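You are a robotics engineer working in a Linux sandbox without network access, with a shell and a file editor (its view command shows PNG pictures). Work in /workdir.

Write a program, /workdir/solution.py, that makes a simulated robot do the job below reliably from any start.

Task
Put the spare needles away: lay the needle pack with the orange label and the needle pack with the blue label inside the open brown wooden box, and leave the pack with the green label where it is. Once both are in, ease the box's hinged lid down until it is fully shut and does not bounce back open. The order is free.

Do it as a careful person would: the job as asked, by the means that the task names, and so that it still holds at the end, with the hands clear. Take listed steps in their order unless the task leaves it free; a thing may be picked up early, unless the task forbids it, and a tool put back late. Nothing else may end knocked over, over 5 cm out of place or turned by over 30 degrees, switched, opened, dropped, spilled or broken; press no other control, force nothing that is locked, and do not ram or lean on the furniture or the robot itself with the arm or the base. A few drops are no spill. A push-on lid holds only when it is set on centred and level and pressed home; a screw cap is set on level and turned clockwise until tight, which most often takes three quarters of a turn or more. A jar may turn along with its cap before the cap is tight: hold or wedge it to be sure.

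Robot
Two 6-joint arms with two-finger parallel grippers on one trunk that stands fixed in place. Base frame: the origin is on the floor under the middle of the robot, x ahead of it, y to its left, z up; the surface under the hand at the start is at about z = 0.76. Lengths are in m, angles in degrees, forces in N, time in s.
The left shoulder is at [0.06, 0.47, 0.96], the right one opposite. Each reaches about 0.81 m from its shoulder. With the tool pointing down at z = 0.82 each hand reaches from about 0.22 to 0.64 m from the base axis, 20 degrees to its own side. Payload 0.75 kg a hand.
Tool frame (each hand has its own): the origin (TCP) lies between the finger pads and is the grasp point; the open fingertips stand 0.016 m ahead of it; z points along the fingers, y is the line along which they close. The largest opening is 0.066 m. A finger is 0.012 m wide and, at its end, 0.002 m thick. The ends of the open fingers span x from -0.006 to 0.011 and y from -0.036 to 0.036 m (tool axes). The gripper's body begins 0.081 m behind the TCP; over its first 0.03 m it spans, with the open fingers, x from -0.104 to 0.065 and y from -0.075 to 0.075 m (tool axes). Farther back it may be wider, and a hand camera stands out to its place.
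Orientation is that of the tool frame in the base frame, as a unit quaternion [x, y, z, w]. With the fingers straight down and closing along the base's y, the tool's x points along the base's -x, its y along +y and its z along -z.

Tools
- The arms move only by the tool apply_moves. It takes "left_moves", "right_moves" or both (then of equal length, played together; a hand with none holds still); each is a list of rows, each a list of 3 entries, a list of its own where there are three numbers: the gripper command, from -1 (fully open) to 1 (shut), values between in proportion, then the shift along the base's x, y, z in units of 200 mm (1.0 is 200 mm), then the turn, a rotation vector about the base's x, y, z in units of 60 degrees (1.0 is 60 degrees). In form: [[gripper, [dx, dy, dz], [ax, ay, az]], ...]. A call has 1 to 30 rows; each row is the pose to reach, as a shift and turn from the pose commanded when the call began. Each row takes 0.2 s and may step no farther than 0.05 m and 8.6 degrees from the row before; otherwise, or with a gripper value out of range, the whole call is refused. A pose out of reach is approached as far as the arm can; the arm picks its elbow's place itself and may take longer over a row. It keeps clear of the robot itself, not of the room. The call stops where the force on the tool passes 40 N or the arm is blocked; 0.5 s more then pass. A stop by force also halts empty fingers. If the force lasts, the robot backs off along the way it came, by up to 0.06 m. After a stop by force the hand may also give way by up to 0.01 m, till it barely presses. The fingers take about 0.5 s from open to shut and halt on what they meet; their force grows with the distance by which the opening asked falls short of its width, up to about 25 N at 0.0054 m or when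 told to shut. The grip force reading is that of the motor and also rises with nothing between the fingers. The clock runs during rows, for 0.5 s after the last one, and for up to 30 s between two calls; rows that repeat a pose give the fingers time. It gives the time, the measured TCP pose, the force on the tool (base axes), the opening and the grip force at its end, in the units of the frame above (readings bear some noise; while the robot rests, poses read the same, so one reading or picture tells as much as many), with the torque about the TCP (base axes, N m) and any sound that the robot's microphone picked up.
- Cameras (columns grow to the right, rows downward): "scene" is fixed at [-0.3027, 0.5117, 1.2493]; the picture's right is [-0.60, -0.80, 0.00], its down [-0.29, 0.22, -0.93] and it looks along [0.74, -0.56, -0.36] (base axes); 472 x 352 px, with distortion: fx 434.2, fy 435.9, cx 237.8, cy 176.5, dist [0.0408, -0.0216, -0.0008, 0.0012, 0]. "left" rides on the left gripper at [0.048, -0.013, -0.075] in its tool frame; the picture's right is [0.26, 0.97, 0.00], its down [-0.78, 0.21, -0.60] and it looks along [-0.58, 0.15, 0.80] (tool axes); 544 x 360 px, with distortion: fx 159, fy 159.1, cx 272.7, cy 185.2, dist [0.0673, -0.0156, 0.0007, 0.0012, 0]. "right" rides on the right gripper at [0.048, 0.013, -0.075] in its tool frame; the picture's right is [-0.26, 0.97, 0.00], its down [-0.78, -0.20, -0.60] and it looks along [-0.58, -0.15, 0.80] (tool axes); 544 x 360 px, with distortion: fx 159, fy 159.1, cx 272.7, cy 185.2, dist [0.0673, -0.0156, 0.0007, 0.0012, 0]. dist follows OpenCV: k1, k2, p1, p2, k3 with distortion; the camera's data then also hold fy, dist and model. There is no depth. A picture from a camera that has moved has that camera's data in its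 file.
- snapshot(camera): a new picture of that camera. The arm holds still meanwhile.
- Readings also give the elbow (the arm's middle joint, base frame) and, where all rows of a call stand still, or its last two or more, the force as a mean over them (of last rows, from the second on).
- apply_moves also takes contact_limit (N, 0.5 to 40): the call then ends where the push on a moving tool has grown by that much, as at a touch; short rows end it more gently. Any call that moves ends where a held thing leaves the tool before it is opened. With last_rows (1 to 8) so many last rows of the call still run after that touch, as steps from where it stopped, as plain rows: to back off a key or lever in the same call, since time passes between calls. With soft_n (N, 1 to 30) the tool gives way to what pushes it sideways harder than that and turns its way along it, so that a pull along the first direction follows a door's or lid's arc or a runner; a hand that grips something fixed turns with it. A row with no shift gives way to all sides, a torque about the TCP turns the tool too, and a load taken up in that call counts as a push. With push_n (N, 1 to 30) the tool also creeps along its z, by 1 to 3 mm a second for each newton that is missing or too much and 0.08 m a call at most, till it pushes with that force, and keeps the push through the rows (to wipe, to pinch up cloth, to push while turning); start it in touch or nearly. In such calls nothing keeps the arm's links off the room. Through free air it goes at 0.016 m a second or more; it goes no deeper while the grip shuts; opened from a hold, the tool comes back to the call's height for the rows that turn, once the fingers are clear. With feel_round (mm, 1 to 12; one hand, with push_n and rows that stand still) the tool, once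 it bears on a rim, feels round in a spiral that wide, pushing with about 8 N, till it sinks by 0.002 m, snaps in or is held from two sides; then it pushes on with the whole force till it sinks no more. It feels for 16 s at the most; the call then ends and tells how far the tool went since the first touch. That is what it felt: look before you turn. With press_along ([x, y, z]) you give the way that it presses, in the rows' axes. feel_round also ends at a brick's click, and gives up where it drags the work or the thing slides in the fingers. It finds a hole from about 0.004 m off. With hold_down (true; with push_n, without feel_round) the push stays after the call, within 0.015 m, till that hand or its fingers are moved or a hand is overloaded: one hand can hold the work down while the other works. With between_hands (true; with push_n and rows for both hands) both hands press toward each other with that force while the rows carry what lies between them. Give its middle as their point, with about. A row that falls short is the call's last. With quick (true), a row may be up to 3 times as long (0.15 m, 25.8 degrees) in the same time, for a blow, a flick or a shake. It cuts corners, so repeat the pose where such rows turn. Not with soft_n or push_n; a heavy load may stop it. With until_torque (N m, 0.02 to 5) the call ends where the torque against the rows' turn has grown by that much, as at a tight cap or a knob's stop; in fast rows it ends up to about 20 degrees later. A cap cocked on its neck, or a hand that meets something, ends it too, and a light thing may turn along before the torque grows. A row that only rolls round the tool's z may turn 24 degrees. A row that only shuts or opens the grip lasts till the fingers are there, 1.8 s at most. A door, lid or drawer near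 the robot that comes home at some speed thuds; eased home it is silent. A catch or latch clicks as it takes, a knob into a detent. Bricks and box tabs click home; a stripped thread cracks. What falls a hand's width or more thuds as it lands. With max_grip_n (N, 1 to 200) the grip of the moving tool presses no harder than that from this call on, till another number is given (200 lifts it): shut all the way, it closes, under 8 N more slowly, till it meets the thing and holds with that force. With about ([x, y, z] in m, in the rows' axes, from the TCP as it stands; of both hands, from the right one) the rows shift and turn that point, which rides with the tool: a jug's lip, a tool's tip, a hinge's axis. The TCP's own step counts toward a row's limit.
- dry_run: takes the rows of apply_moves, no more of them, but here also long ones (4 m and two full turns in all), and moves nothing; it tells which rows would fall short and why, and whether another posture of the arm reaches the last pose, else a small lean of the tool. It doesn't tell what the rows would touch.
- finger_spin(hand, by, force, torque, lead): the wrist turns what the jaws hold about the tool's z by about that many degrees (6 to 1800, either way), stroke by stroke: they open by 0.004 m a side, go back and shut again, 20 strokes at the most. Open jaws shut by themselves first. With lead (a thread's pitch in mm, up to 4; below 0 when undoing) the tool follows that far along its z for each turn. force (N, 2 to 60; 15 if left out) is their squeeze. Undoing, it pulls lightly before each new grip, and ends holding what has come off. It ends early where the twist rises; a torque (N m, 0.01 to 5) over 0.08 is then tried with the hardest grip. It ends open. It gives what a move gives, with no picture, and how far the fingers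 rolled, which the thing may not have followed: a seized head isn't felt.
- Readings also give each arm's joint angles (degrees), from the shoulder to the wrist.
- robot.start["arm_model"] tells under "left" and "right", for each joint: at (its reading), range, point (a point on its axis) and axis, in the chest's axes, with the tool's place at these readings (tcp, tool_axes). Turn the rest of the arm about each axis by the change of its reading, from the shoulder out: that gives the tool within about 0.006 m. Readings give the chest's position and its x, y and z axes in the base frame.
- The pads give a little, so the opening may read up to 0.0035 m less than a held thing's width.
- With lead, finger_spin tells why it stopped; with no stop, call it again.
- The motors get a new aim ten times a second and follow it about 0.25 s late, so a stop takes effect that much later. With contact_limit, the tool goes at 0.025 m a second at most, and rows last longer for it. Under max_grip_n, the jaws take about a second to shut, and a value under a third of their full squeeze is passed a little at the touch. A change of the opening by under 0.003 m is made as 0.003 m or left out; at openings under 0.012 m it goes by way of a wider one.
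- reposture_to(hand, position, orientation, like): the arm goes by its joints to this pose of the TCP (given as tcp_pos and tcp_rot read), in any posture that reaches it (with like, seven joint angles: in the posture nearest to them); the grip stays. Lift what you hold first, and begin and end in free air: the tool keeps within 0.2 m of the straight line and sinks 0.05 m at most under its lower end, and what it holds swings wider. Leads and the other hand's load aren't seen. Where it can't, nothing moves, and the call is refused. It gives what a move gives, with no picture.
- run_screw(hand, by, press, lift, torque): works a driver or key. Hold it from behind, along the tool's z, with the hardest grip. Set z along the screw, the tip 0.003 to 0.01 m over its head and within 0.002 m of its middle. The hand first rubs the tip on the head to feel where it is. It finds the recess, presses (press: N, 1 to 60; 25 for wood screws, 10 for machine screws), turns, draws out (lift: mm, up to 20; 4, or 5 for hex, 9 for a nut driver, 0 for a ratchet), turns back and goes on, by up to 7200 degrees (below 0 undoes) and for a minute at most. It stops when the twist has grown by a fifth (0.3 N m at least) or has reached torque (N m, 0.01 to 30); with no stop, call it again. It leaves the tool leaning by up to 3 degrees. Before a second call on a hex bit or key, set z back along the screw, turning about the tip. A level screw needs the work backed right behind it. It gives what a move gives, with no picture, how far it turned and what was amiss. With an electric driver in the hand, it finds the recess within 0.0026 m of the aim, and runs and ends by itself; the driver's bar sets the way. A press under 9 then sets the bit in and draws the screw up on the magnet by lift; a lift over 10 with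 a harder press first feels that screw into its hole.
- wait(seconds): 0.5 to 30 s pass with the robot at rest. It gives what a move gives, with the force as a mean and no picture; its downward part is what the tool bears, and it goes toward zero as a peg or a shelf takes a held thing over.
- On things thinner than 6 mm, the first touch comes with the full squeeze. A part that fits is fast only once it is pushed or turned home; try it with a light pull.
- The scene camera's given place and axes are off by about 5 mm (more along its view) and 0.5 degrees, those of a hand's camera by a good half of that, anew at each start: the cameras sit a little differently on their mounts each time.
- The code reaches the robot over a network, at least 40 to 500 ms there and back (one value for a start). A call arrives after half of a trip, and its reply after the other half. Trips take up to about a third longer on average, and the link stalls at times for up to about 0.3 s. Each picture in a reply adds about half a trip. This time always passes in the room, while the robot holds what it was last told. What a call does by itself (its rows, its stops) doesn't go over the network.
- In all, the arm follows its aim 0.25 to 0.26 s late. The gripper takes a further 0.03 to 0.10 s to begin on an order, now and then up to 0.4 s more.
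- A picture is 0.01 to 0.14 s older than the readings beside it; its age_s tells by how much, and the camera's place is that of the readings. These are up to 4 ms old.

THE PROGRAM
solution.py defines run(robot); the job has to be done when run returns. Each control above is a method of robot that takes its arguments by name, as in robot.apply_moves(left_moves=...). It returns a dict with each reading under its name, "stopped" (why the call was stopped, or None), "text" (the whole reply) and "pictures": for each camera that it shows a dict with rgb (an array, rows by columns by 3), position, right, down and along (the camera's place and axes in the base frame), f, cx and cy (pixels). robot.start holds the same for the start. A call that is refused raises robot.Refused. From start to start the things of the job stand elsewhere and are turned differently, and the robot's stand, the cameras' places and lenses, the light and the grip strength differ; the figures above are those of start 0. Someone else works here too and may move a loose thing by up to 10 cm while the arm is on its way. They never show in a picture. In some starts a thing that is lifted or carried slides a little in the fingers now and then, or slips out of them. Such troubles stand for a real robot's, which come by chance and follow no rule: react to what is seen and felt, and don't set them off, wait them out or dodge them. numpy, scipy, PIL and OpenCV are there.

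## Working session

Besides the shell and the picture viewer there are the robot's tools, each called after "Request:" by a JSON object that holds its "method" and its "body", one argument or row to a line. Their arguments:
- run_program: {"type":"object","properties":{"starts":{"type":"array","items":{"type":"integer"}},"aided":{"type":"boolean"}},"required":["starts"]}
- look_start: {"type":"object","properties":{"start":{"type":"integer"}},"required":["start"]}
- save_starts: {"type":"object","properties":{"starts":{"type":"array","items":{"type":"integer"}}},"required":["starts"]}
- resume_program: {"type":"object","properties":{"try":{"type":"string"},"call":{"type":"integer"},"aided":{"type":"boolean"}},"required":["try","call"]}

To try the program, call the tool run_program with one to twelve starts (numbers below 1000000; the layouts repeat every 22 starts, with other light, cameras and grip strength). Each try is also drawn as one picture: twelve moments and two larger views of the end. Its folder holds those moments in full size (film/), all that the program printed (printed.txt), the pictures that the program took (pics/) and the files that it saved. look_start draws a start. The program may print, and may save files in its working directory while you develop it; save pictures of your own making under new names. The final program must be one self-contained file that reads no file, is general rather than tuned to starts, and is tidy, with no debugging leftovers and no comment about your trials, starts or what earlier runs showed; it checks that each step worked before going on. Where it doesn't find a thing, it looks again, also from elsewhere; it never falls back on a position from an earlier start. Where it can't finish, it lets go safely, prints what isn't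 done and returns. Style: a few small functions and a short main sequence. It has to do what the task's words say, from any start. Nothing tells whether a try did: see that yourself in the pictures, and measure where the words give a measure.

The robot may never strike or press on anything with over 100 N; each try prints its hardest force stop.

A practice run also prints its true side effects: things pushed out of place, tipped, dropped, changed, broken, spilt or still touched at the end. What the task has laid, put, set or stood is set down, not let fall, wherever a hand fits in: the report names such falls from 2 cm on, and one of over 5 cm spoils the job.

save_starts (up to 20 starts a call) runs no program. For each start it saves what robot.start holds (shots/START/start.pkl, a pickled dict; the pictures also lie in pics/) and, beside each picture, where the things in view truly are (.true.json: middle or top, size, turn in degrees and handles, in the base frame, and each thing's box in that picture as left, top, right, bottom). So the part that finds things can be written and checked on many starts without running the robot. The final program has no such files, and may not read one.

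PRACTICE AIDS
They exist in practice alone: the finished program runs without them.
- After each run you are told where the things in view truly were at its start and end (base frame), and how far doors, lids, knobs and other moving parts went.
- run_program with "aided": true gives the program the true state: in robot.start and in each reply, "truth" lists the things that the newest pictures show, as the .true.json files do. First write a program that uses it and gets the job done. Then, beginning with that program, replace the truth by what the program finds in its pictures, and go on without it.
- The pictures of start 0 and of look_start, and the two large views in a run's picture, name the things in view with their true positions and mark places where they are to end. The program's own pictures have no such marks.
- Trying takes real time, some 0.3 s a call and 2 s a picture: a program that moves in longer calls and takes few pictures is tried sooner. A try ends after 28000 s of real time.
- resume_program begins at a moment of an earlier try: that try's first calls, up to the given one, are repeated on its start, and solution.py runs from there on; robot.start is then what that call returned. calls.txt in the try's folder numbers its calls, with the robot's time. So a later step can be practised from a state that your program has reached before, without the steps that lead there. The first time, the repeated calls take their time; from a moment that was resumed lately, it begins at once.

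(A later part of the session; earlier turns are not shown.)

Request:
{"method": "run_program", "body": {
  "starts": [20,22,38,36,9,10,11,13]
}}

```text
start 20: the program ran to its end; ended at 251 s after 79 calls; force stops 0; side effects: none; picture: runs/015_start20/film.png
truly, at the start (base frame, m): needle pack middle [0.372, -0.075, 0.763], turned 149.0 degrees; needle box top [0.371, 0.099, 0.766], turned 95.0 degrees; needle pack middle [0.339, 0.379, 0.763], turned 17.0 degrees; needle box lid middle [0.301, 0.093, 0.864], turned to 100.0 degrees (shut 0.0, open 100.0); needle box middle [0.371, 0.099, 0.782], turned 95.0 degrees; needle pack middle [0.296, -0.2, 0.763], turned -90.0 degrees; woven swatch middle [0.545, 0.334, 0.761], its own corners [[0.486, 0.383, 0.761], [0.479, 0.299, 0.761], [0.603, 0.285, 0.761], [0.61, 0.369, 0.761]], 100% lying open; woven swatch middle [0.54, 0.219, 0.761], its own corners [[0.474, 0.259, 0.761], [0.48, 0.174, 0.761], [0.605, 0.18, 0.761], [0.599, 0.264, 0.761]], 100% lying open; needle air button middle [0.696, -0.04, 0.983], slid to -0.0 (shut 0.0, open 0.003); jersey swatch middle [0.54, 0.444, 0.76], its own corners [[0.475, 0.485, 0.76], [0.479, 0.4, 0.76], [0.604, 0.403, 0.76], [0.6, 0.488, 0.76]], 100% lying open; tweezer leg middle [0.632, 0.288, 0.764], turned to -0.0 degrees (shut 0.0, open 5.0); tweezers middle [0.638, 0.28, 0.764], turned -90.0 degrees; red tension dial middle [0.691, -0.172, 1.026], turned to -0.0 degrees (shut -60.0, open 60.0); fabric offcut middle [0.545, 0.522, 0.761], its own corners [[0.497, 0.532, 0.761], [0.501, 0.508, 0.761], [0.593, 0.513, 0.761], [0.588, 0.538, 0.761]], 100% lying open; needle bar middle [0.721, -0.088, 0.927], slid to 0.0 (shut 0.0, open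 0.025); green tension dial middle [0.691, -0.199, 1.026], turned to -0.0 degrees (shut -60.0, open 60.0)
truly, at the end (base frame, m): needle box top [0.387, 0.098, 0.766], turned 95.0 degrees; needle box lid middle [0.392, 0.098, 0.81], turned to -0.0 degrees (shut 0.0, open 100.0); pedal middle [0.542, -0.4, 0.797], turned to -0.0 degrees (shut 0.0, open 12.0); jersey swatch middle [0.54, 0.444, 0.76], its own corners [[0.475, 0.485, 0.76], [0.479, 0.4, 0.76], [0.604, 0.403, 0.76], [0.6, 0.488, 0.76]], 100% lying open; foot control middle [0.542, -0.4, 0.769], turned -90.0 degrees; serger plug middle [0.535, -0.585, 0.801], turned -90.0 degrees; needle pack middle [0.296, -0.2, 0.763], turned -90.0 degrees; woven swatch middle [0.545, 0.334, 0.761], its own corners [[0.486, 0.383, 0.761], [0.479, 0.299, 0.761], [0.603, 0.285, 0.761], [0.61, 0.369, 0.761]], 100% lying open; woven swatch middle [0.54, 0.219, 0.761], its own corners [[0.474, 0.259, 0.761], [0.48, 0.174, 0.761], [0.605, 0.18, 0.761], [0.599, 0.264, 0.761]], 100% lying open; needle box middle [0.387, 0.098, 0.782], turned 95.0 degrees; tweezer leg middle [0.632, 0.288, 0.764], turned to -0.0 degrees (shut 0.0, open 5.0); tweezers middle [0.638, 0.28, 0.764], turned -90.0 degrees; front cover middle [0.617, -0.23, 0.786], turned to 90.0 degrees (shut 0.0, open 90.0)
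truly, parts that move: needle box lid turns from 0 (shut) to 100 (open) degrees: 100 at the start, -0 to 100 on the way, -0 at the end; needle air button slides from 0 (shut) to 3 (open) mm: -0 at the start, -0 to -0 on the way, -0 at the end; tweezer leg turns from 0 (shut) to 5 (open) degrees: -0 at the start, -0 to -0 on the way, -0 at the end; red tension dial turns from -60 (shut) to 60 (open) degrees: -0 at the start, -0 to -0 on the way, -0 at the end; needle bar slides from 0 (shut) to 25 (open) mm: 0 at the start, 0 to 0 on the way, 0 at the end; green tension dial turns from -60 (shut) to 60 (open) degrees: -0 at the start, -0 to -0 on the way, -0 at the end; pedal turns from 0 (shut) to 12 (open) degrees: -0 at the start, -0 to -0 on the way, -0 at the end; blue tension dial turns from -60 (shut) to 60 (open) degrees: -0 at the start, -0 to -0 on the way, -0 at the end

start 22: the program ran to its end; ended at 624 s after 192 calls; force stops 0; side effects: none; picture: runs/015_start22/film.png
truly, at the start (base frame, m): needle pack middle [0.317, -0.122, 0.763], turned -21.0 degrees; needle box top [0.38, 0.077, 0.766], turned 165.0 degrees; needle pack middle [0.355, 0.206, 0.763], turned 127.0 degrees; needle box lid middle [0.361, 0.009, 0.864], turned to 100.0 degrees (shut 0.0, open 100.0); needle box middle [0.38, 0.077, 0.782], turned 165.0 degrees; needle pack middle [0.385, -0.252, 0.763], turned -90.0 degrees; fabric offcut middle [0.595, 0.322, 0.761], its own corners [[0.547, 0.332, 0.761], [0.551, 0.308, 0.761], [0.643, 0.313, 0.761], [0.638, 0.338, 0.761]], 100% lying open; fabric offcut middle [0.594, 0.361, 0.761], its own corners [[0.55, 0.383, 0.761], [0.548, 0.359, 0.761], [0.638, 0.341, 0.761], [0.64, 0.365, 0.761]],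 100% lying open; jersey swatch middle [0.59, 0.244, 0.76], its own corners [[0.525, 0.285, 0.76], [0.529, 0.2, 0.76], [0.654, 0.204, 0.76], [0.65, 0.288, 0.76]], 100% lying open; woven swatch middle [0.59, 0.019, 0.761], its own corners [[0.524, 0.059, 0.761], [0.53, -0.026, 0.761], [0.655, -0.02, 0.761], [0.649, 0.064, 0.761]], 100% lying open; woven swatch middle [0.595, 0.134, 0.761], its own corners [[0.536, 0.183, 0.761], [0.529, 0.099, 0.761], [0.653, 0.085, 0.761], [0.66, 0.169, 0.761]], 100% lying open; tailors chalk middle [0.702, 0.296, 0.763], turned -60.0 degrees; tailors chalk middle [0.703, 0.235, 0.763], turned -90.0 degrees; needle air button middle [0.746, -0.24, 0.983], slid to -0.0 (shut 0.0, open 0.003); tweezer leg middle [0.682, 0.088, 0.764], turned to -0.0 degrees (shut 0.0, open 5.0); tweezers middle [0.688, 0.08, 0.764], turned -90.0 degrees
truly, at the end (base frame, m): needle box top [0.383, 0.082, 0.766], turned 165.0 degrees; needle box lid middle [0.384, 0.086, 0.81], turned to -0.0 degrees (shut 0.0, open 100.0); needle pack middle [0.385, -0.252, 0.763], turned -90.0 degrees; fabric offcut middle [0.595, 0.322, 0.761], its own corners [[0.547, 0.332, 0.761], [0.551, 0.308, 0.761], [0.643, 0.313, 0.761], [0.638, 0.338, 0.761]], 100% lying open; yellow tension dial middle [0.741, -0.425, 1.026], turned to -0.0 degrees (shut -60.0, open 60.0); green tension dial middle [0.741, -0.398, 1.026], turned to -0.0 degrees (shut -60.0, open 60.0); blue tension dial middle [0.741, -0.451, 1.026], turned to -0.0 degrees (shut -60.0, open 60.0); red tension dial middle [0.741, -0.372, 1.026], turned to -0.0 degrees (shut -60.0, open 60.0); pedal middle [0.592, -0.6, 0.797], turned to -0.0 degrees (shut 0.0, open 12.0); jersey swatch middle [0.59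, 0.244, 0.76], its own corners [[0.525, 0.285, 0.76], [0.529, 0.2, 0.76], [0.654, 0.204, 0.76], [0.65, 0.288, 0.76]], 100% lying open; foot control middle [0.592, -0.6, 0.769], turned -90.0 degrees; needle box middle [0.383, 0.082, 0.782], turned 165.0 degrees; front cover middle [0.667, -0.43, 0.786], turned to 90.0 degrees (shut 0.0, open 90.0)
truly, parts that move: needle box lid turns from 0 (shut) to 100 (open) degrees: 100 at the start, -0 to 100 on the way, -0 at the end; needle air button slides from 0 (shut) to 3 (open) mm: -0 at the start, -0 to -0 on the way, -0 at the end; tweezer leg turns from 0 (shut) to 5 (open) degrees: -0 at the start, -0 to -0 on the way, -0 at the end; pedal turns from 0 (shut) to 12 (open) degrees: -0 at the start, -0 to -0 on the way, -0 at the end; red tension dial turns from -60 (shut) to 60 (open) degrees: -0 at the start, -0 to -0 on the way, -0 at the end; front cover turns from 0 (shut) to 90 (open) degrees: 90 at the start, 90 to 90 on the way, 90 at the end; yellow tension dial turns from -60 (shut) to 60 (open) degrees: -0 at the start, -0 to -0 on the way, -0 at the end; green tension dial turns from -60 (shut) to 60 (open) degrees: -0 at the start, -0 to -0 on the way, -0 at the end

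start 38: the program ran to its end; ended at 318 s after 101 calls; force stops 0; side effects: needle box lid is still touched; picture: runs/015_start38/film.png
truly, at the start (base frame, m): needle pack middle [0.428, -0.166, 0.763], turned -46.0 degrees; needle pack middle [0.249, 0.319, 0.763], turned 133.0 degrees; needle box lid middle [0.321, 0.106, 0.864], turned to 100.0 degrees (shut 0.0, open 100.0); pedal middle [0.542, -0.4, 0.797], turned to -0.0 degrees (shut 0.0, open 12.0); serger plug middle [0.535, -0.585, 0.801], turned -90.0 degrees; jersey swatch middle [0.54, 0.444, 0.76], its own corners [[0.475, 0.485, 0.76], [0.479, 0.4, 0.76], [0.604, 0.404, 0.76], [0.6, 0.488, 0.76]], 100% lying open; woven swatch middle [0.545, 0.334, 0.761], its own corners [[0.486, 0.383, 0.761], [0.479, 0.299, 0.761], [0.603, 0.285, 0.761], [0.61, 0.369, 0.761]], 100% lying open; foot control middle [0.542, -0.4, 0.769], turned -90.0 degrees; fabric offcut middle [0.545, 0.522, 0.761], its own corners [[0.497, 0.532, 0.761], [0.501, 0.508, 0.761], [0.593, 0.513, 0.761], [0.588, 0.538, 0.761]], 100% lying open; fabric offcut middle [0.544, 0.561, 0.761], its own corners [[0.5, 0.583, 0.761], [0.498, 0.559, 0.761], [0.588, 0.541, 0.761], [0.59, 0.565, 0.761]], 100% lying open; woven swatch middle [0.54, 0.219, 0.761], its own corners [[0.474, 0.259, 0.761], [0.48, 0.174, 0.761], [0.605, 0.18, 0.761], [0.599, 0.264, 0.761]], 100% lying open; tailors chalk middle [0.653, 0.435, 0.763], turned -90.0 degrees; tweezers middle [0.638, 0.28, 0.764], turned -90.0 degrees; tweezer leg middle [0.632, 0.288, 0.764], turned to -0.0 degrees (shut 0.0, open 5.0); tailors chalk middle [0.652, 0.496, 0.763], turned -60.0 degrees; needle pack middle [0.335, -0.23, 0.763], turned -90.0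 degrees
truly, at the end (base frame, m): needle box top [0.285, 0.188, 0.766], turned -143.0 degrees; needle box lid middle [0.282, 0.192, 0.81], turned to 0.2 degrees (shut 0.0, open 100.0); pedal middle [0.542, -0.4, 0.797], turned to -0.0 degrees (shut 0.0, open 12.0); jersey swatch middle [0.54, 0.444, 0.76], its own corners [[0.475, 0.485, 0.76], [0.479, 0.4, 0.76], [0.604, 0.404, 0.76], [0.6, 0.488, 0.76]], 100% lying open; needle pack middle [0.335, -0.23, 0.763], turned -90.0 degrees; serger plug middle [0.535, -0.585, 0.801], turned -90.0 degrees; foot control middle [0.542, -0.4, 0.769], turned -90.0 degrees; needle box middle [0.285, 0.188, 0.782], turned -143.0 degrees; woven swatch middle [0.545, 0.334, 0.761], its own corners [[0.486, 0.383, 0.761], [0.479, 0.299, 0.761], [0.603, 0.285, 0.761], [0.61, 0.369, 0.761]], 100% lying open; fabric offcut middle [0.545, 0.522, 0.761], its own corners [[0.497, 0.532, 0.761], [0.501, 0.508, 0.761], [0.593, 0.513, 0.761], [0.588, 0.538, 0.761]], 100% lying open; fabric offcut middle [0.544, 0.561, 0.761], its own corners [[0.5, 0.583, 0.761], [0.498, 0.559, 0.761], [0.588, 0.541, 0.761], [0.59, 0.565, 0.761]], 100% lying open; woven swatch middle [0.54, 0.219, 0.761], its own corners [[0.474, 0.259, 0.761], [0.48, 0.174, 0.761], [0.605, 0.18, 0.761], [0.599, 0.264, 0.761]], 100% lying open; tailors chalk middle [0.653, 0.435, 0.763], turned -90.0 degrees; green tension dial middle [0.691, -0.198, 1.026], turned to -0.0 degrees (shut -60.0, open 60.0); tailors chalk middle [0.652, 0.496, 0.763], turned -60.0 degrees; tweezer leg middle [0.632, 0.288, 0.764], turned to -0.0 degrees (shut 0.0, open 5.0)
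truly, parts that move: needle box lid turns from 0 (shut) to 100 (open) degrees: 100 at the start, 0.2 to 100 on the way, 0.2 at the end; pedal turns from 0 (shut) to 12 (open) degrees: -0 at the start, -0 to -0 on the way, -0 at the end; tweezer leg turns from 0 (shut) to 5 (open) degrees: -0 at the start, -0 to -0 on the way, -0 at the end; green tension dial turns from -60 (shut) to 60 (open) degrees: -0 at the start, -0 to -0 on the way, -0 at the end; front cover turns from 0 (shut) to 90 (open) degrees: 90 at the start, 90 to 90 on the way, 90 at the end; red tension dial turns from -60 (shut) to 60 (open) degrees: -0 at the start, -0 to -0 on the way, -0 at the end; needle air button slides from 0 (shut) to 3 (open) mm: -0 at the start, -0 to -0 on the way, -0 at the end; threading lever turns from 0 (shut) to 80 (open) degrees: -0 at the start, -0 to -0 on the way, -0 at the end

start 36: the program ran to its end; ended at 300 s after 106 calls; force stops 0; side effects: none; picture: runs/015_start36/film.png
truly, at the start (base frame, m): needle pack middle [0.26, -0.214, 0.763], turned 169.0 degrees; needle box top [0.407, -0.11, 0.766], turned 78.0 degrees; needle pack middle [0.433, 0.195, 0.763], turned 0.0 degrees; needle box lid middle [0.338, -0.095, 0.864], turned to 100.0 degrees (shut 0.0, open 100.0); needle box middle [0.407, -0.11, 0.782], turned 78.0 degrees; woven swatch middle [0.54, 0.169, 0.761], its own corners [[0.474, 0.209, 0.761], [0.48, 0.124, 0.761], [0.605, 0.13, 0.761], [0.599, 0.214, 0.761]], 100% lying open; needle pack middle [0.335, -0.356, 0.763], turned -90.0 degrees; red tension dial middle [0.691, -0.222, 1.026], turned to -0.0 degrees (shut -60.0, open 60.0); green tension dial middle [0.691, -0.249, 1.026], turned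 to -0.0 degrees (shut -60.0, open 60.0); yellow tension dial middle [0.691, -0.275, 1.026], turned to -0.0 degrees (shut -60.0, open 60.0); blue tension dial middle [0.69, -0.301, 1.026], turned to -0.0 degrees (shut -60.0, open 60.0); needle air button middle [0.696, -0.09, 0.983], slid to -0.0 (shut 0.0, open 0.003); woven swatch middle [0.545, 0.284, 0.761], its own corners [[0.486, 0.333, 0.761], [0.479, 0.249, 0.761], [0.603, 0.235, 0.761], [0.61, 0.319, 0.761]], 100% lying open; front cover middle [0.617, -0.28, 0.786], turned to 90.0 degrees (shut 0.0, open 90.0); pedal middle [0.542, -0.45, 0.797], turned to -0.0 degrees (shut 0.0, open 12.0); needle bar middle [0.721, -0.138, 0.927], slid to 0.0 (shut 0.0, open 0.025)
truly, at the end (base frame, m): needle pack middle [0.409, -0.143, 0.769], turned -101.0 degrees; needle box top [0.415, -0.114, 0.766], turned 79.0 degrees; needle pack middle [0.423, -0.084, 0.769], turned 80.0 degrees; needle box lid middle [0.419, -0.115, 0.81], turned to -0.0 degrees (shut 0.0, open 100.0); needle pack middle [0.335, -0.356, 0.763], turned -90.0 degrees; pedal middle [0.542, -0.45, 0.797], turned to -0.0 degrees (shut 0.0, open 12.0); foot control middle [0.542, -0.45, 0.769], turned -90.0 degrees; jersey swatch middle [0.54, 0.394, 0.76], its own corners [[0.475, 0.435, 0.76], [0.479, 0.35, 0.76], [0.604, 0.353, 0.76], [0.6, 0.438, 0.76]], 100% lying open; fabric offcut middle [0.545, 0.472, 0.761], its own corners [[0.497, 0.482, 0.761], [0.501, 0.458, 0.761], [0.593, 0.463, 0.761], [0.588, 0.488, 0.761]], 100% lying open; serger plug middle [0.535, -0.635, 0.801], turned -90.0 degrees; fabric offcut middle [0.544, 0.511, 0.761], its own corners [[0.5, 0.533, 0.761], [0.498, 0.508, 0.761], [0.589, 0.49, 0.761], [0.59, 0.515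, 0.761]], 100% lying open; blue tension dial middle [0.69, -0.301, 1.026], turned to -0.0 degrees (shut -60.0, open 60.0); yellow tension dial middle [0.691, -0.275, 1.026], turned to -0.0 degrees (shut -60.0, open 60.0); woven swatch middle [0.545, 0.284, 0.761], its own corners [[0.486, 0.333, 0.761], [0.479, 0.249, 0.761], [0.603, 0.235, 0.761], [0.61, 0.319, 0.761]], 100% lying open; green tension dial middle [0.691, -0.249, 1.026], turned to -0.0 degrees (shut -60.0, open 60.0); front cover middle [0.617, -0.28, 0.786], turned to 90.0 degrees (shut 0.0, open 90.0)
truly, parts that move: needle box lid turns from 0 (shut) to 100 (open) degrees: 100 at the start, 0 to 100 on the way, -0 at the end; red tension dial turns from -60 (shut) to 60 (open) degrees: -0 at the start, -0 to -0 on the way, -0 at the end; green tension dial turns from -60 (shut) to 60 (open) degrees: -0 at the start, -0 to -0 on the way, -0 at the end; yellow tension dial turns from -60 (shut) to 60 (open) degrees: -0 at the start, -0 to -0 on the way, -0 at the end; blue tension dial turns from -60 (shut) to 60 (open) degrees: -0 at the start, -0 to -0 on the way, -0 at the end; needle air button slides from 0 (shut) to 3 (open) mm: -0 at the start, -0 to -0 on the way, -0 at the end; front cover turns from 0 (shut) to 90 (open) degrees: 90 at the start, 90 to 90 on the way, 90 at the end; pedal turns from 0 (shut) to 12 (open) degrees: -0 at the start, -0 to -0 on the way, -0 at the end

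start 9: the program ran to its end; ended at 238 s after 68 calls; force stops 1, the hardest at 49 N; side effects: needle box was pushed out of place; needle pack was dropped, not set down; needle pack was let fall 7 cm into its place; picture: runs/015_start9/film.png
truly, at the start (base frame, m): needle pack middle [0.299, -0.067, 0.763], turned -173.0 degrees; needle box top [0.326, 0.081, 0.766], turned -68.0 degrees; needle pack middle [0.371, 0.301, 0.763], turned 130.0 degrees; needle box lid middle [0.391, 0.108, 0.864], turned to 100.0 degrees (shut 0.0, open 100.0); needle box middle [0.326, 0.081, 0.782], turned -68.0 degrees; needle pack middle [0.335, -0.233, 0.763], turned -90.0 degrees; needle air button middle [0.696, -0.04, 0.983], slid to -0.0 (shut 0.0, open 0.003); red tension dial middle [0.691, -0.172, 1.026], turned to -0.0 degrees (shut -60.0, open 60.0); woven swatch middle [0.545, 0.334, 0.761], its own corners [[0.486, 0.383, 0.761], [0.479, 0.299, 0.761], [0.603, 0.285, 0.761], [0.61, 0.369, 0.761]], 100% lying open; green tension dial middle [0.691, -0.199, 1.026], turned to -0.0 degrees (shut -60.0, open 60.0); jersey swatch middle [0.54, 0.444, 0.76], its own corners [[0.475, 0.485, 0.76], [0.479, 0.4, 0.76], [0.604, 0.403, 0.76], [0.6, 0.488, 0.76]], 100% lying open; needle bar middle [0.721, -0.088, 0.927], slid to 0.0 (shut 0.0, open 0.025); yellow tension dial middle [0.691, -0.225, 1.026], turned to -0.0 degrees (shut -60.0, open 60.0); woven swatch middle [0.54, 0.219, 0.761], its own corners [[0.474, 0.259, 0.761], [0.48, 0.174, 0.761], [0.605, 0.18, 0.761], [0.599, 0.264, 0.761]], 100% lying open; front cover middle [0.617, -0.23, 0.786], turned to 90.0 degrees (shut 0.0, open 90.0); blue tension dial middle [0.691, -0.251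, 1.026], turned to -0.0 degrees (shut -60.0, open 60.0)
truly, at the end (base frame, m): needle box top [0.41, 0.025, 0.766], turned -97.0 degrees; needle pack middle [0.362, 0.305, 0.763], turned 130.0 degrees; needle box lid middle [0.406, 0.025, 0.813], turned to 2.6 degrees (shut 0.0, open 100.0); pedal middle [0.542, -0.4, 0.797], turned to -0.0 degrees (shut 0.0, open 12.0); needle pack middle [0.335, -0.233, 0.763], turned -90.0 degrees; foot control middle [0.542, -0.4, 0.769], turned -90.0 degrees; jersey swatch middle [0.54, 0.444, 0.76], its own corners [[0.475, 0.485, 0.76], [0.479, 0.4, 0.76], [0.604, 0.403, 0.76], [0.6, 0.488, 0.76]], 100% lying open; serger plug middle [0.535, -0.585, 0.801], turned -90.0 degrees; fabric offcut middle [0.545, 0.522, 0.761], its own corners [[0.497, 0.532, 0.761], [0.501, 0.508, 0.761], [0.593, 0.513, 0.761], [0.588, 0.538, 0.761]], 100% lying open; woven swatch middle [0.545, 0.334, 0.761], its own corners [[0.486, 0.383, 0.761], [0.479, 0.299, 0.761], [0.603, 0.285, 0.761], [0.61, 0.369, 0.761]], 100% lying open; fabric offcut middle [0.544, 0.561, 0.761], its own corners [[0.5, 0.583, 0.761], [0.498, 0.558, 0.761], [0.589, 0.54, 0.761], [0.59, 0.565, 0.761]], 100% lying open; woven swatch middle [0.54, 0.219, 0.761], its own corners [[0.474, 0.259, 0.761], [0.48, 0.174, 0.761], [0.605, 0.18, 0.761], [0.599, 0.264, 0.761]], 100% lying open; tailors chalk middle [0.653, 0.435, 0.763], turned -90.0 degrees; tailors chalk middle [0.653, 0.496, 0.763], turned -60.0 degrees; front cover middle [0.617, -0.23, 0.786], turned to 90.0 degrees (shut 0.0, open 90.0); tweezer leg middle [0.632, 0.288, 0.764], turned to -0.0 degrees (shut 0.0, open 5.0)
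truly, parts that move: needle box lid turns from 0 (shut) to 100 (open) degrees: 100 at the start, 2.6 to 100 on the way, 2.6 at the end; needle air button slides from 0 (shut) to 3 (open) mm: -0 at the start, -0 to -0 on the way, -0 at the end; red tension dial turns from -60 (shut) to 60 (open) degrees: -0 at the start, -0 to -0 on the way, -0 at the end; green tension dial turns from -60 (shut) to 60 (open) degrees: -0 at the start, -0 to -0 on the way, -0 at the end; needle bar slides from 0 (shut) to 25 (open) mm: 0 at the start, 0 to 0 on the way, 0 at the end; yellow tension dial turns from -60 (shut) to 60 (open) degrees: -0 at the start, -0 to -0 on the way, -0 at the end; front cover turns from 0 (shut) to 90 (open) degrees: 90 at the start, 90 to 90 on the way, 90 at the end; blue tension dial turns from -60 (shut) to 60 (open) degrees: -0 at the start, -0 to -0 on the way, -0 at the end
Not done: the blue pack could not be brought into the box

start 10: the program ran to its end; ended at 247 s after 74 calls; force stops 0; side effects: none; picture: runs/015_start10/film.png
truly, at the start (base frame, m): needle pack middle [0.442, -0.246, 0.763], turned -164.0 degrees; needle box top [0.326, 0.013, 0.766], turned 46.0 degrees; needle pack middle [0.357, 0.275, 0.763], turned 177.0 degrees; needle box lid middle [0.276, 0.062, 0.864], turned to 100.0 degrees (shut 0.0, open 100.0); needle box middle [0.326, 0.013, 0.782], turned 46.0 degrees; needle pack middle [0.335, -0.327, 0.763], turned -90.0 degrees; woven swatch middle [0.54, 0.169, 0.761], its own corners [[0.474, 0.209, 0.761], [0.48, 0.124, 0.761], [0.605, 0.13, 0.761], [0.599, 0.214, 0.761]], 100% lying open; woven swatch middle [0.545, 0.284, 0.761], its own corners [[0.486, 0.333, 0.761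], [0.479, 0.249, 0.761], [0.603, 0.235, 0.761], [0.61, 0.319, 0.761]], 100% lying open; needle air button middle [0.696, -0.09, 0.983], slid to -0.0 (shut 0.0, open 0.003); red tension dial middle [0.691, -0.222, 1.026], turned to -0.0 degrees (shut -60.0, open 60.0); green tension dial middle [0.691, -0.249, 1.026], turned to -0.0 degrees (shut -60.0, open 60.0); yellow tension dial middle [0.691, -0.275, 1.026], turned to -0.0 degrees (shut -60.0, open 60.0); front cover middle [0.617, -0.28, 0.786], turned to 90.0 degrees (shut 0.0, open 90.0); blue tension dial middle [0.69, -0.301, 1.026], turned to -0.0 degrees (shut -60.0, open 60.0); needle bar middle [0.721, -0.138, 0.927], slid to 0.0 (shut 0.0, open 0.025); tweezer leg middle [0.632, 0.238, 0.764], turned to -0.0 degrees (shut 0.0, open 5.0)
truly, at the end (base frame, m): needle box top [0.328, 0.007, 0.766], turned 46.0 degrees; needle box lid middle [0.331, 0.004, 0.81], turned to -0.0 degrees (shut 0.0, open 100.0); needle pack middle [0.335, -0.327, 0.763], turned -90.0 degrees; pedal middle [0.542, -0.45, 0.797], turned to -0.0 degrees (shut 0.0, open 12.0); foot control middle [0.542, -0.45, 0.769], turned -90.0 degrees; jersey swatch middle [0.54, 0.394, 0.76], its own corners [[0.475, 0.435, 0.76], [0.479, 0.35, 0.76], [0.604, 0.353, 0.76], [0.6, 0.438, 0.76]], 100% lying open; serger plug middle [0.535, -0.635, 0.801], turned -90.0 degrees; woven swatch middle [0.545, 0.284, 0.761], its own corners [[0.486, 0.333, 0.761], [0.479, 0.249, 0.761], [0.603, 0.235, 0.761], [0.61, 0.319, 0.761]], 100% lying open; blue tension dial middle [0.69, -0.301, 1.026], turned to -0.0 degrees (shut -60.0, open 60.0); yellow tension dial middle [0.691, -0.275, 1.026], turned to -0.0 degrees (shut -60.0, open 60.0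); front cover middle [0.617, -0.28, 0.786], turned to 90.0 degrees (shut 0.0, open 90.0); tailors chalk middle [0.653, 0.446, 0.763], turned -60.0 degrees; woven swatch middle [0.54, 0.169, 0.761], its own corners [[0.474, 0.209, 0.761], [0.48, 0.124, 0.761], [0.605, 0.13, 0.761], [0.599, 0.214, 0.761]], 100% lying open
truly, parts that move: needle box lid turns from 0 (shut) to 100 (open) degrees: 100 at the start, -0 to 100 on the way, -0 at the end; needle air button slides from 0 (shut) to 3 (open) mm: -0 at the start, -0 to -0 on the way, -0 at the end; red tension dial turns from -60 (shut) to 60 (open) degrees: -0 at the start, -0 to -0 on the way, -0 at the end; green tension dial turns from -60 (shut) to 60 (open) degrees: -0 at the start, -0 to -0 on the way, -0 at the end; yellow tension dial turns from -60 (shut) to 60 (open) degrees: -0 at the start, -0 to -0 on the way, -0 at the end; front cover turns from 0 (shut) to 90 (open) degrees: 90 at the start, 90 to 90 on the way, 90 at the end; blue tension dial turns from -60 (shut) to 60 (open) degrees: -0 at the start, -0 to -0 on the way, -0 at the end; needle bar slides from 0 (shut) to 25 (open) mm: 0 at the start, 0 to 0 on the way, 0 at the end

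start 11: the program ran to its end; ended at 340 s after 90 calls; force stops 0; side effects: none; picture: runs/015_start11/film.png
truly, at the start (base frame, m): needle pack middle [0.359, -0.139, 0.763], turned 56.0 degrees; needle box top [0.331, 0.103, 0.766], turned 11.0 degrees; needle pack middle [0.36, 0.245, 0.763], turned -162.0 degrees; needle box lid middle [0.318, 0.172, 0.864], turned to 100.0 degrees (shut 0.0, open 100.0); needle box middle [0.331, 0.103, 0.782], turned 11.0 degrees; needle pack middle [0.335, -0.202, 0.763], turned -90.0 degrees; woven swatch middle [0.54, 0.069, 0.761], its own corners [[0.474, 0.109, 0.761], [0.48, 0.024, 0.761], [0.605, 0.03, 0.761], [0.599, 0.114, 0.761]], 100% lying open; needle air button middle [0.696, -0.19, 0.983], slid to -0.0 (shut 0.0, open 0.003); woven swatch middle [0.545, 0.184, 0.761], its own corners [[0.486, 0.233, 0.761], [0.479, 0.149, 0.761], [0.603, 0.135, 0.761], [0.61, 0.219, 0.761]], 100% lying open; jersey swatch middle [0.54, 0.294, 0.76], its own corners [[0.475, 0.335, 0.76], [0.479, 0.25, 0.76], [0.604, 0.253, 0.76], [0.6, 0.338, 0.76]], 100% lying open; tweezer leg middle [0.632, 0.138, 0.764], turned to -0.0 degrees (shut 0.0, open 5.0); foot pressure dial middle [0.758, -0.143, 1.018], turned to -0.0 degrees (shut -60.0, open 60.0); needle bar middle [0.721, -0.238, 0.927], slid to 0.0 (shut 0.0, open 0.025); pin dish middle [0.695, 0.022, 0.771], turned -90.0 degrees; tweezers middle [0.638, 0.13, 0.764], turned -90.0 degrees; fabric offcut middle [0.545, 0.372, 0.761], its own corners [[0.497, 0.382, 0.761], [0.501, 0.358, 0.761], [0.593, 0.363, 0.761], [0.588, 0.388, 0.761]], 100% lying open
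truly, at the end (base frame, m): needle box top [0.333, 0.094, 0.766], turned 12.0 degrees; needle box lid middle [0.334, 0.09, 0.81], turned to -0.0 degrees (shut 0.0, open 100.0); pedal middle [0.542, -0.55, 0.797], turned to -0.0 degrees (shut 0.0, open 12.0); needle pack middle [0.335, -0.202, 0.763], turned -90.0 degrees; blue tension dial middle [0.69, -0.401, 1.026], turned to -0.0 degrees (shut -60.0, open 60.0); yellow tension dial middle [0.69, -0.375, 1.026], turned to -0.0 degrees (shut -60.0, open 60.0); green tension dial middle [0.69, -0.349, 1.026], turned to -0.0 degrees (shut -60.0, open 60.0); fabric offcut middle [0.544, 0.411, 0.761], its own corners [[0.5, 0.433, 0.761], [0.498, 0.408, 0.761], [0.588, 0.39, 0.761], [0.59, 0.415, 0.761]], 100% lying open; foot control middle [0.542, -0.55, 0.769], turned -90.0 degrees; red tension dial middle [0.69, -0.322, 1.026], turned to -0.0 degrees (shut -60.0, open 60.0); front cover middle [0.617, -0.38, 0.786], turned to 90.0 degrees (shut 0.0, open 90.0); jersey swatch middle [0.54, 0.294, 0.76], its own corners [[0.475, 0.335, 0.76], [0.479, 0.25, 0.76], [0.604, 0.253, 0.76], [0.6, 0.338, 0.76]], 100% lying open; threading lever middle [0.696, -0.35, 0.823], turned to -0.0 degrees (shut 0.0, open 80.0); needle box middle [0.333, 0.094, 0.782], turned 12.0 degrees; woven swatch middle [0.545, 0.184, 0.761], its own corners [[0.486, 0.233, 0.761], [0.479, 0.149, 0.761], [0.603, 0.135, 0.761], [0.61, 0.219, 0.761]], 100% lying open; tailors chalk middle [0.653, 0.346, 0.763], turned -60.0 degrees
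truly, parts that move: needle box lid turns from 0 (shut) to 100 (open) degrees: 100 at the start, -0 to 100 on the way, -0 at the end; needle air button slides from 0 (shut) to 3 (open) mm: -0 at the start, -0 to -0 on the way, -0 at the end; tweezer leg turns from 0 (shut) to 5 (open) degrees: -0 at the start, -0 to -0 on the way, -0 at the end; foot pressure dial turns from -60 (shut) to 60 (open) degrees: -0 at the start, -0 to -0 on the way, -0 at the end; needle bar slides from 0 (shut) to 25 (open) mm: 0 at the start, 0 to 0 on the way, 0 at the end; pedal turns from 0 (shut) to 12 (open) degrees: -0 at the start, -0 to -0 on the way, -0 at the end; front cover turns from 0 (shut) to 90 (open) degrees: 90 at the start, 90 to 90 on the way, 90 at the end; presser foot slides from -1 (shut) to 5 (open) mm: -0 at the start, -0 to -0 on the way, -0 at the end

start 13: the program ran to its end; ended at 341 s after 95 calls; force stops 0; side effects: none; picture: runs/015_start13/film.png
truly, at the start (base frame, m): needle pack middle [0.439, -0.137, 0.763], turned -28.0 degrees; needle box top [0.334, 0.078, 0.766], turned -68.0 degrees; needle pack middle [0.343, 0.29, 0.763], turned -58.0 degrees; needle box lid middle [0.4, 0.104, 0.864], turned to 100.0 degrees (shut 0.0, open 100.0); needle box middle [0.334, 0.078, 0.782], turned -68.0 degrees; needle pack middle [0.335, -0.163, 0.763], turned -90.0 degrees; woven swatch middle [0.545, 0.284, 0.761], its own corners [[0.486, 0.333, 0.761], [0.479, 0.249, 0.761], [0.603, 0.235, 0.761], [0.61, 0.319, 0.761]], 100% lying open; woven swatch middle [0.54, 0.169, 0.761], its own corners [[0.474, 0.209, 0.761], [0.48, 0.124, 0.761], [0.605, 0.13, 0.761], [0.599, 0.214, 0.761]], 100% lying open; needle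 air button middle [0.696, -0.09, 0.983], slid to -0.0 (shut 0.0, open 0.003); jersey swatch middle [0.54, 0.394, 0.76], its own corners [[0.475, 0.435, 0.76], [0.479, 0.35, 0.76], [0.604, 0.353, 0.76], [0.6, 0.438, 0.76]], 100% lying open; red tension dial middle [0.691, -0.222, 1.026], turned to -0.0 degrees (shut -60.0, open 60.0); tweezer leg middle [0.632, 0.238, 0.764], turned to -0.0 degrees (shut 0.0, open 5.0); tweezers middle [0.638, 0.23, 0.764], turned -90.0 degrees
truly, at the end (base frame, m): needle box top [0.33, 0.078, 0.766], turned -69.0 degrees; needle box lid middle [0.326, 0.076, 0.81], turned to -0.0 degrees (shut 0.0, open 100.0); pedal middle [0.542, -0.45, 0.797], turned to -0.0 degrees (shut 0.0, open 12.0); jersey swatch middle [0.54, 0.394, 0.76], its own corners [[0.475, 0.435, 0.76], [0.479, 0.35, 0.76], [0.604, 0.353, 0.76], [0.6, 0.438, 0.76]], 100% lying open; foot control middle [0.542, -0.45, 0.769], turned -90.0 degrees; blue tension dial middle [0.69, -0.301, 1.026], turned to -0.0 degrees (shut -60.0, open 60.0); serger plug middle [0.535, -0.635, 0.801], turned -90.0 degrees; woven swatch middle [0.545, 0.284, 0.761], its own corners [[0.486, 0.333, 0.761], [0.479, 0.249, 0.761], [0.603, 0.235, 0.761], [0.61, 0.319, 0.761]], 100% lying open; yellow tension dial middle [0.691, -0.275, 1.026], turned to -0.0 degrees (shut -60.0, open 60.0); needle pack middle [0.335, -0.163, 0.763], turned -90.0 degrees; green tension dial middle [0.691, -0.249, 1.026], turned to -0.0 degrees (shut -60.0, open 60.0); red tension dial middle [0.691, -0.222, 1.026], turned to -0.0 degrees (shut -60.0, open 60.0); front cover middle [0.617, -0.28, 0.786], turned to 90.0 degrees (shut 0.0, open 90.0); woven swatch middle [0.54, 0.169, 0.761], its own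 corners [[0.474, 0.209, 0.761], [0.48, 0.124, 0.761], [0.605, 0.13, 0.761], [0.599, 0.214, 0.761]], 100% lying open; needle box middle [0.33, 0.078, 0.782], turned -69.0 degrees
truly, parts that move: needle box lid turns from 0 (shut) to 100 (open) degrees: 100 at the start, -0 to 100 on the way, -0 at the end; needle air button slides from 0 (shut) to 3 (open) mm: -0 at the start, -0 to -0 on the way, -0 at the end; red tension dial turns from -60 (shut) to 60 (open) degrees: -0 at the start, -0 to -0 on the way, -0 at the end; tweezer leg turns from 0 (shut) to 5 (open) degrees: -0 at the start, -0 to -0 on the way, -0 at the end; pedal turns from 0 (shut) to 12 (open) degrees: -0 at the start, -0 to -0 on the way, -0 at the end; blue tension dial turns from -60 (shut) to 60 (open) degrees: -0 at the start, -0 to -0 on the way, -0 at the end; yellow tension dial turns from -60 (shut) to 60 (open) degrees: -0 at the start, -0 to -0 on the way, -0 at the end; green tension dial turns from -60 (shut) to 60 (open) degrees: -0 at the start, -0 to -0 on the way, -0 at the end
```

```bash
cd /workdir && python3 dev/brief.py 015
```

```text
015_start9 f 0l:Xo 1l:Xgo 
   ORANGE f 2r:Xo [r] 3r:Xo 4r:o got <left> LOST f 5l:Xgo f 6l:bXgo 
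   BLUE f 7l:bXo [l] 8l:bX 9l:bX got 10l: 11l:X 12l:X 13l:X <FORCE49> LOST f 14r:X 15r: f 16l:b Not done: the blue pack could not be brought into the box
015_start10 f 0l:bX 1l:X 
   ORANGE f 2l:bX 3r:Xgo 4r:Xgo [r] 5r:o 6r:o got 7r:X laid f 8r:Xgo 
   BLUE f 9l:bX [l] 10l:bX 11l:bX got 12l:X laid f 13l:bXo 
   LID f 14l:bXgo left [0,0,40,0] 15l:X 16l:X knob down click f 17l:X 
015_start11 f 0l:Xgo 
   ORANGE f 1r:Xgo [r] 2r:o 3r:o got 4r:X laid f 5l:Xgo 
   BLUE f 6l:Xgo 7r:Xgo 8r: 9l:X 10r:g 11l:bX 12l:bXo [l] 13l:b 14l:bX got 15l:X laid f 16l:bXgo 
   LID f 17l:bXgo left [0,0,40,0] 18l:X 19l:X knob down click f 20l:Xg 
015_start13 f 0l:bXg 
   ORANGE f 1l:bXg 2r:Xg 3r:o 4r:Xgo [r] 5r:o 6r:o got 7r:X laid f 8l:bXgo 
   BLUE f 9l:bXo [l] 10l:bX 11l:bX got 12l:X laid f 13l:bXgo 
   LID f 14l:bXgo left [0,-15,40,0] 15l:X 16l:X knob down <left> click f 17l:Xg 
015_start20 f 0l:bXo 
   ORANGE f 1r:Xgo [r] 2r:Xo 3r:Xo got 4r:X laid f 5l:Xo 
   BLUE f 6l:bX [l] 7l:b 8l:b got 9l:X laid f 10l:bXo 
   LID f 11l:bXo left [0,0,40,0] 12l:X 13l:X knob down click f 14l:X 
015_start22 f 0l:bX 1l:bXgo 
   ORANGE f 2r:Xgo [r RELAY] 3r:o 4r:o got laid f 5r:Xgo [l] 6l:Xo 7l:X MISS f 8r:Xgo [l] 9l:Xo 10l:X MISS f 11r:Xgo [l] 12l:Xo 13l:X MISS f 14r:Xgo [l] 15l:Xo 16l:Xo MISS f 17r:Xgo [r RELAY] 18r:o 19r:o got laid f 20r:Xgo [r RELAY] 21r:o 22r:o got laid f 23r:bXo [l] 24l:Xo 25l:o got 26l:X laid f 27l:bXgo 
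   BLUE f 28l:bX [l] 29l:bX 30l:bX got 31l:X laid f 32l:bXgo 
   LID f 33l:bXgo right [0,0,40,40] 34r:X 35r:X knob <left> down click f 36l:Xg 
015_start36 f 0l:b 1r:Xgo 2r:bXgo 
   ORANGE f 3r:Xo [r] 4r:Xo 5r:Xo got 6r:X laid f 7r:Xgo 
   BLUE f 8l:bXo [l RELAY] 9l:b 10l:b got laid f 11l:bXo [r] 12r:bX 13r:bX got 14r:X laid f 15r:bXgo 
   LID f 16r:bXgo right [0,0,40,0] 17r:X 18r:X knob down click f 19r:Xg 
015_start38 f 0l:bX 
   ORANGE f 1l:bXo 2r:Xgo [r RELAY] 3r:o 4r:o got laid f 5r:Xgo [l] 6l:o 7l:o got 8l:X laid f 9l:bXo 
   BLUE f 10l:bX [l] 11l:bX 12l:bX got 13l:X laid f 14l:bXo 
   LID f 15l:bXo left [180,0,15,-20] 16l:X 17l:X knob down <left> click f 18l:X 
```

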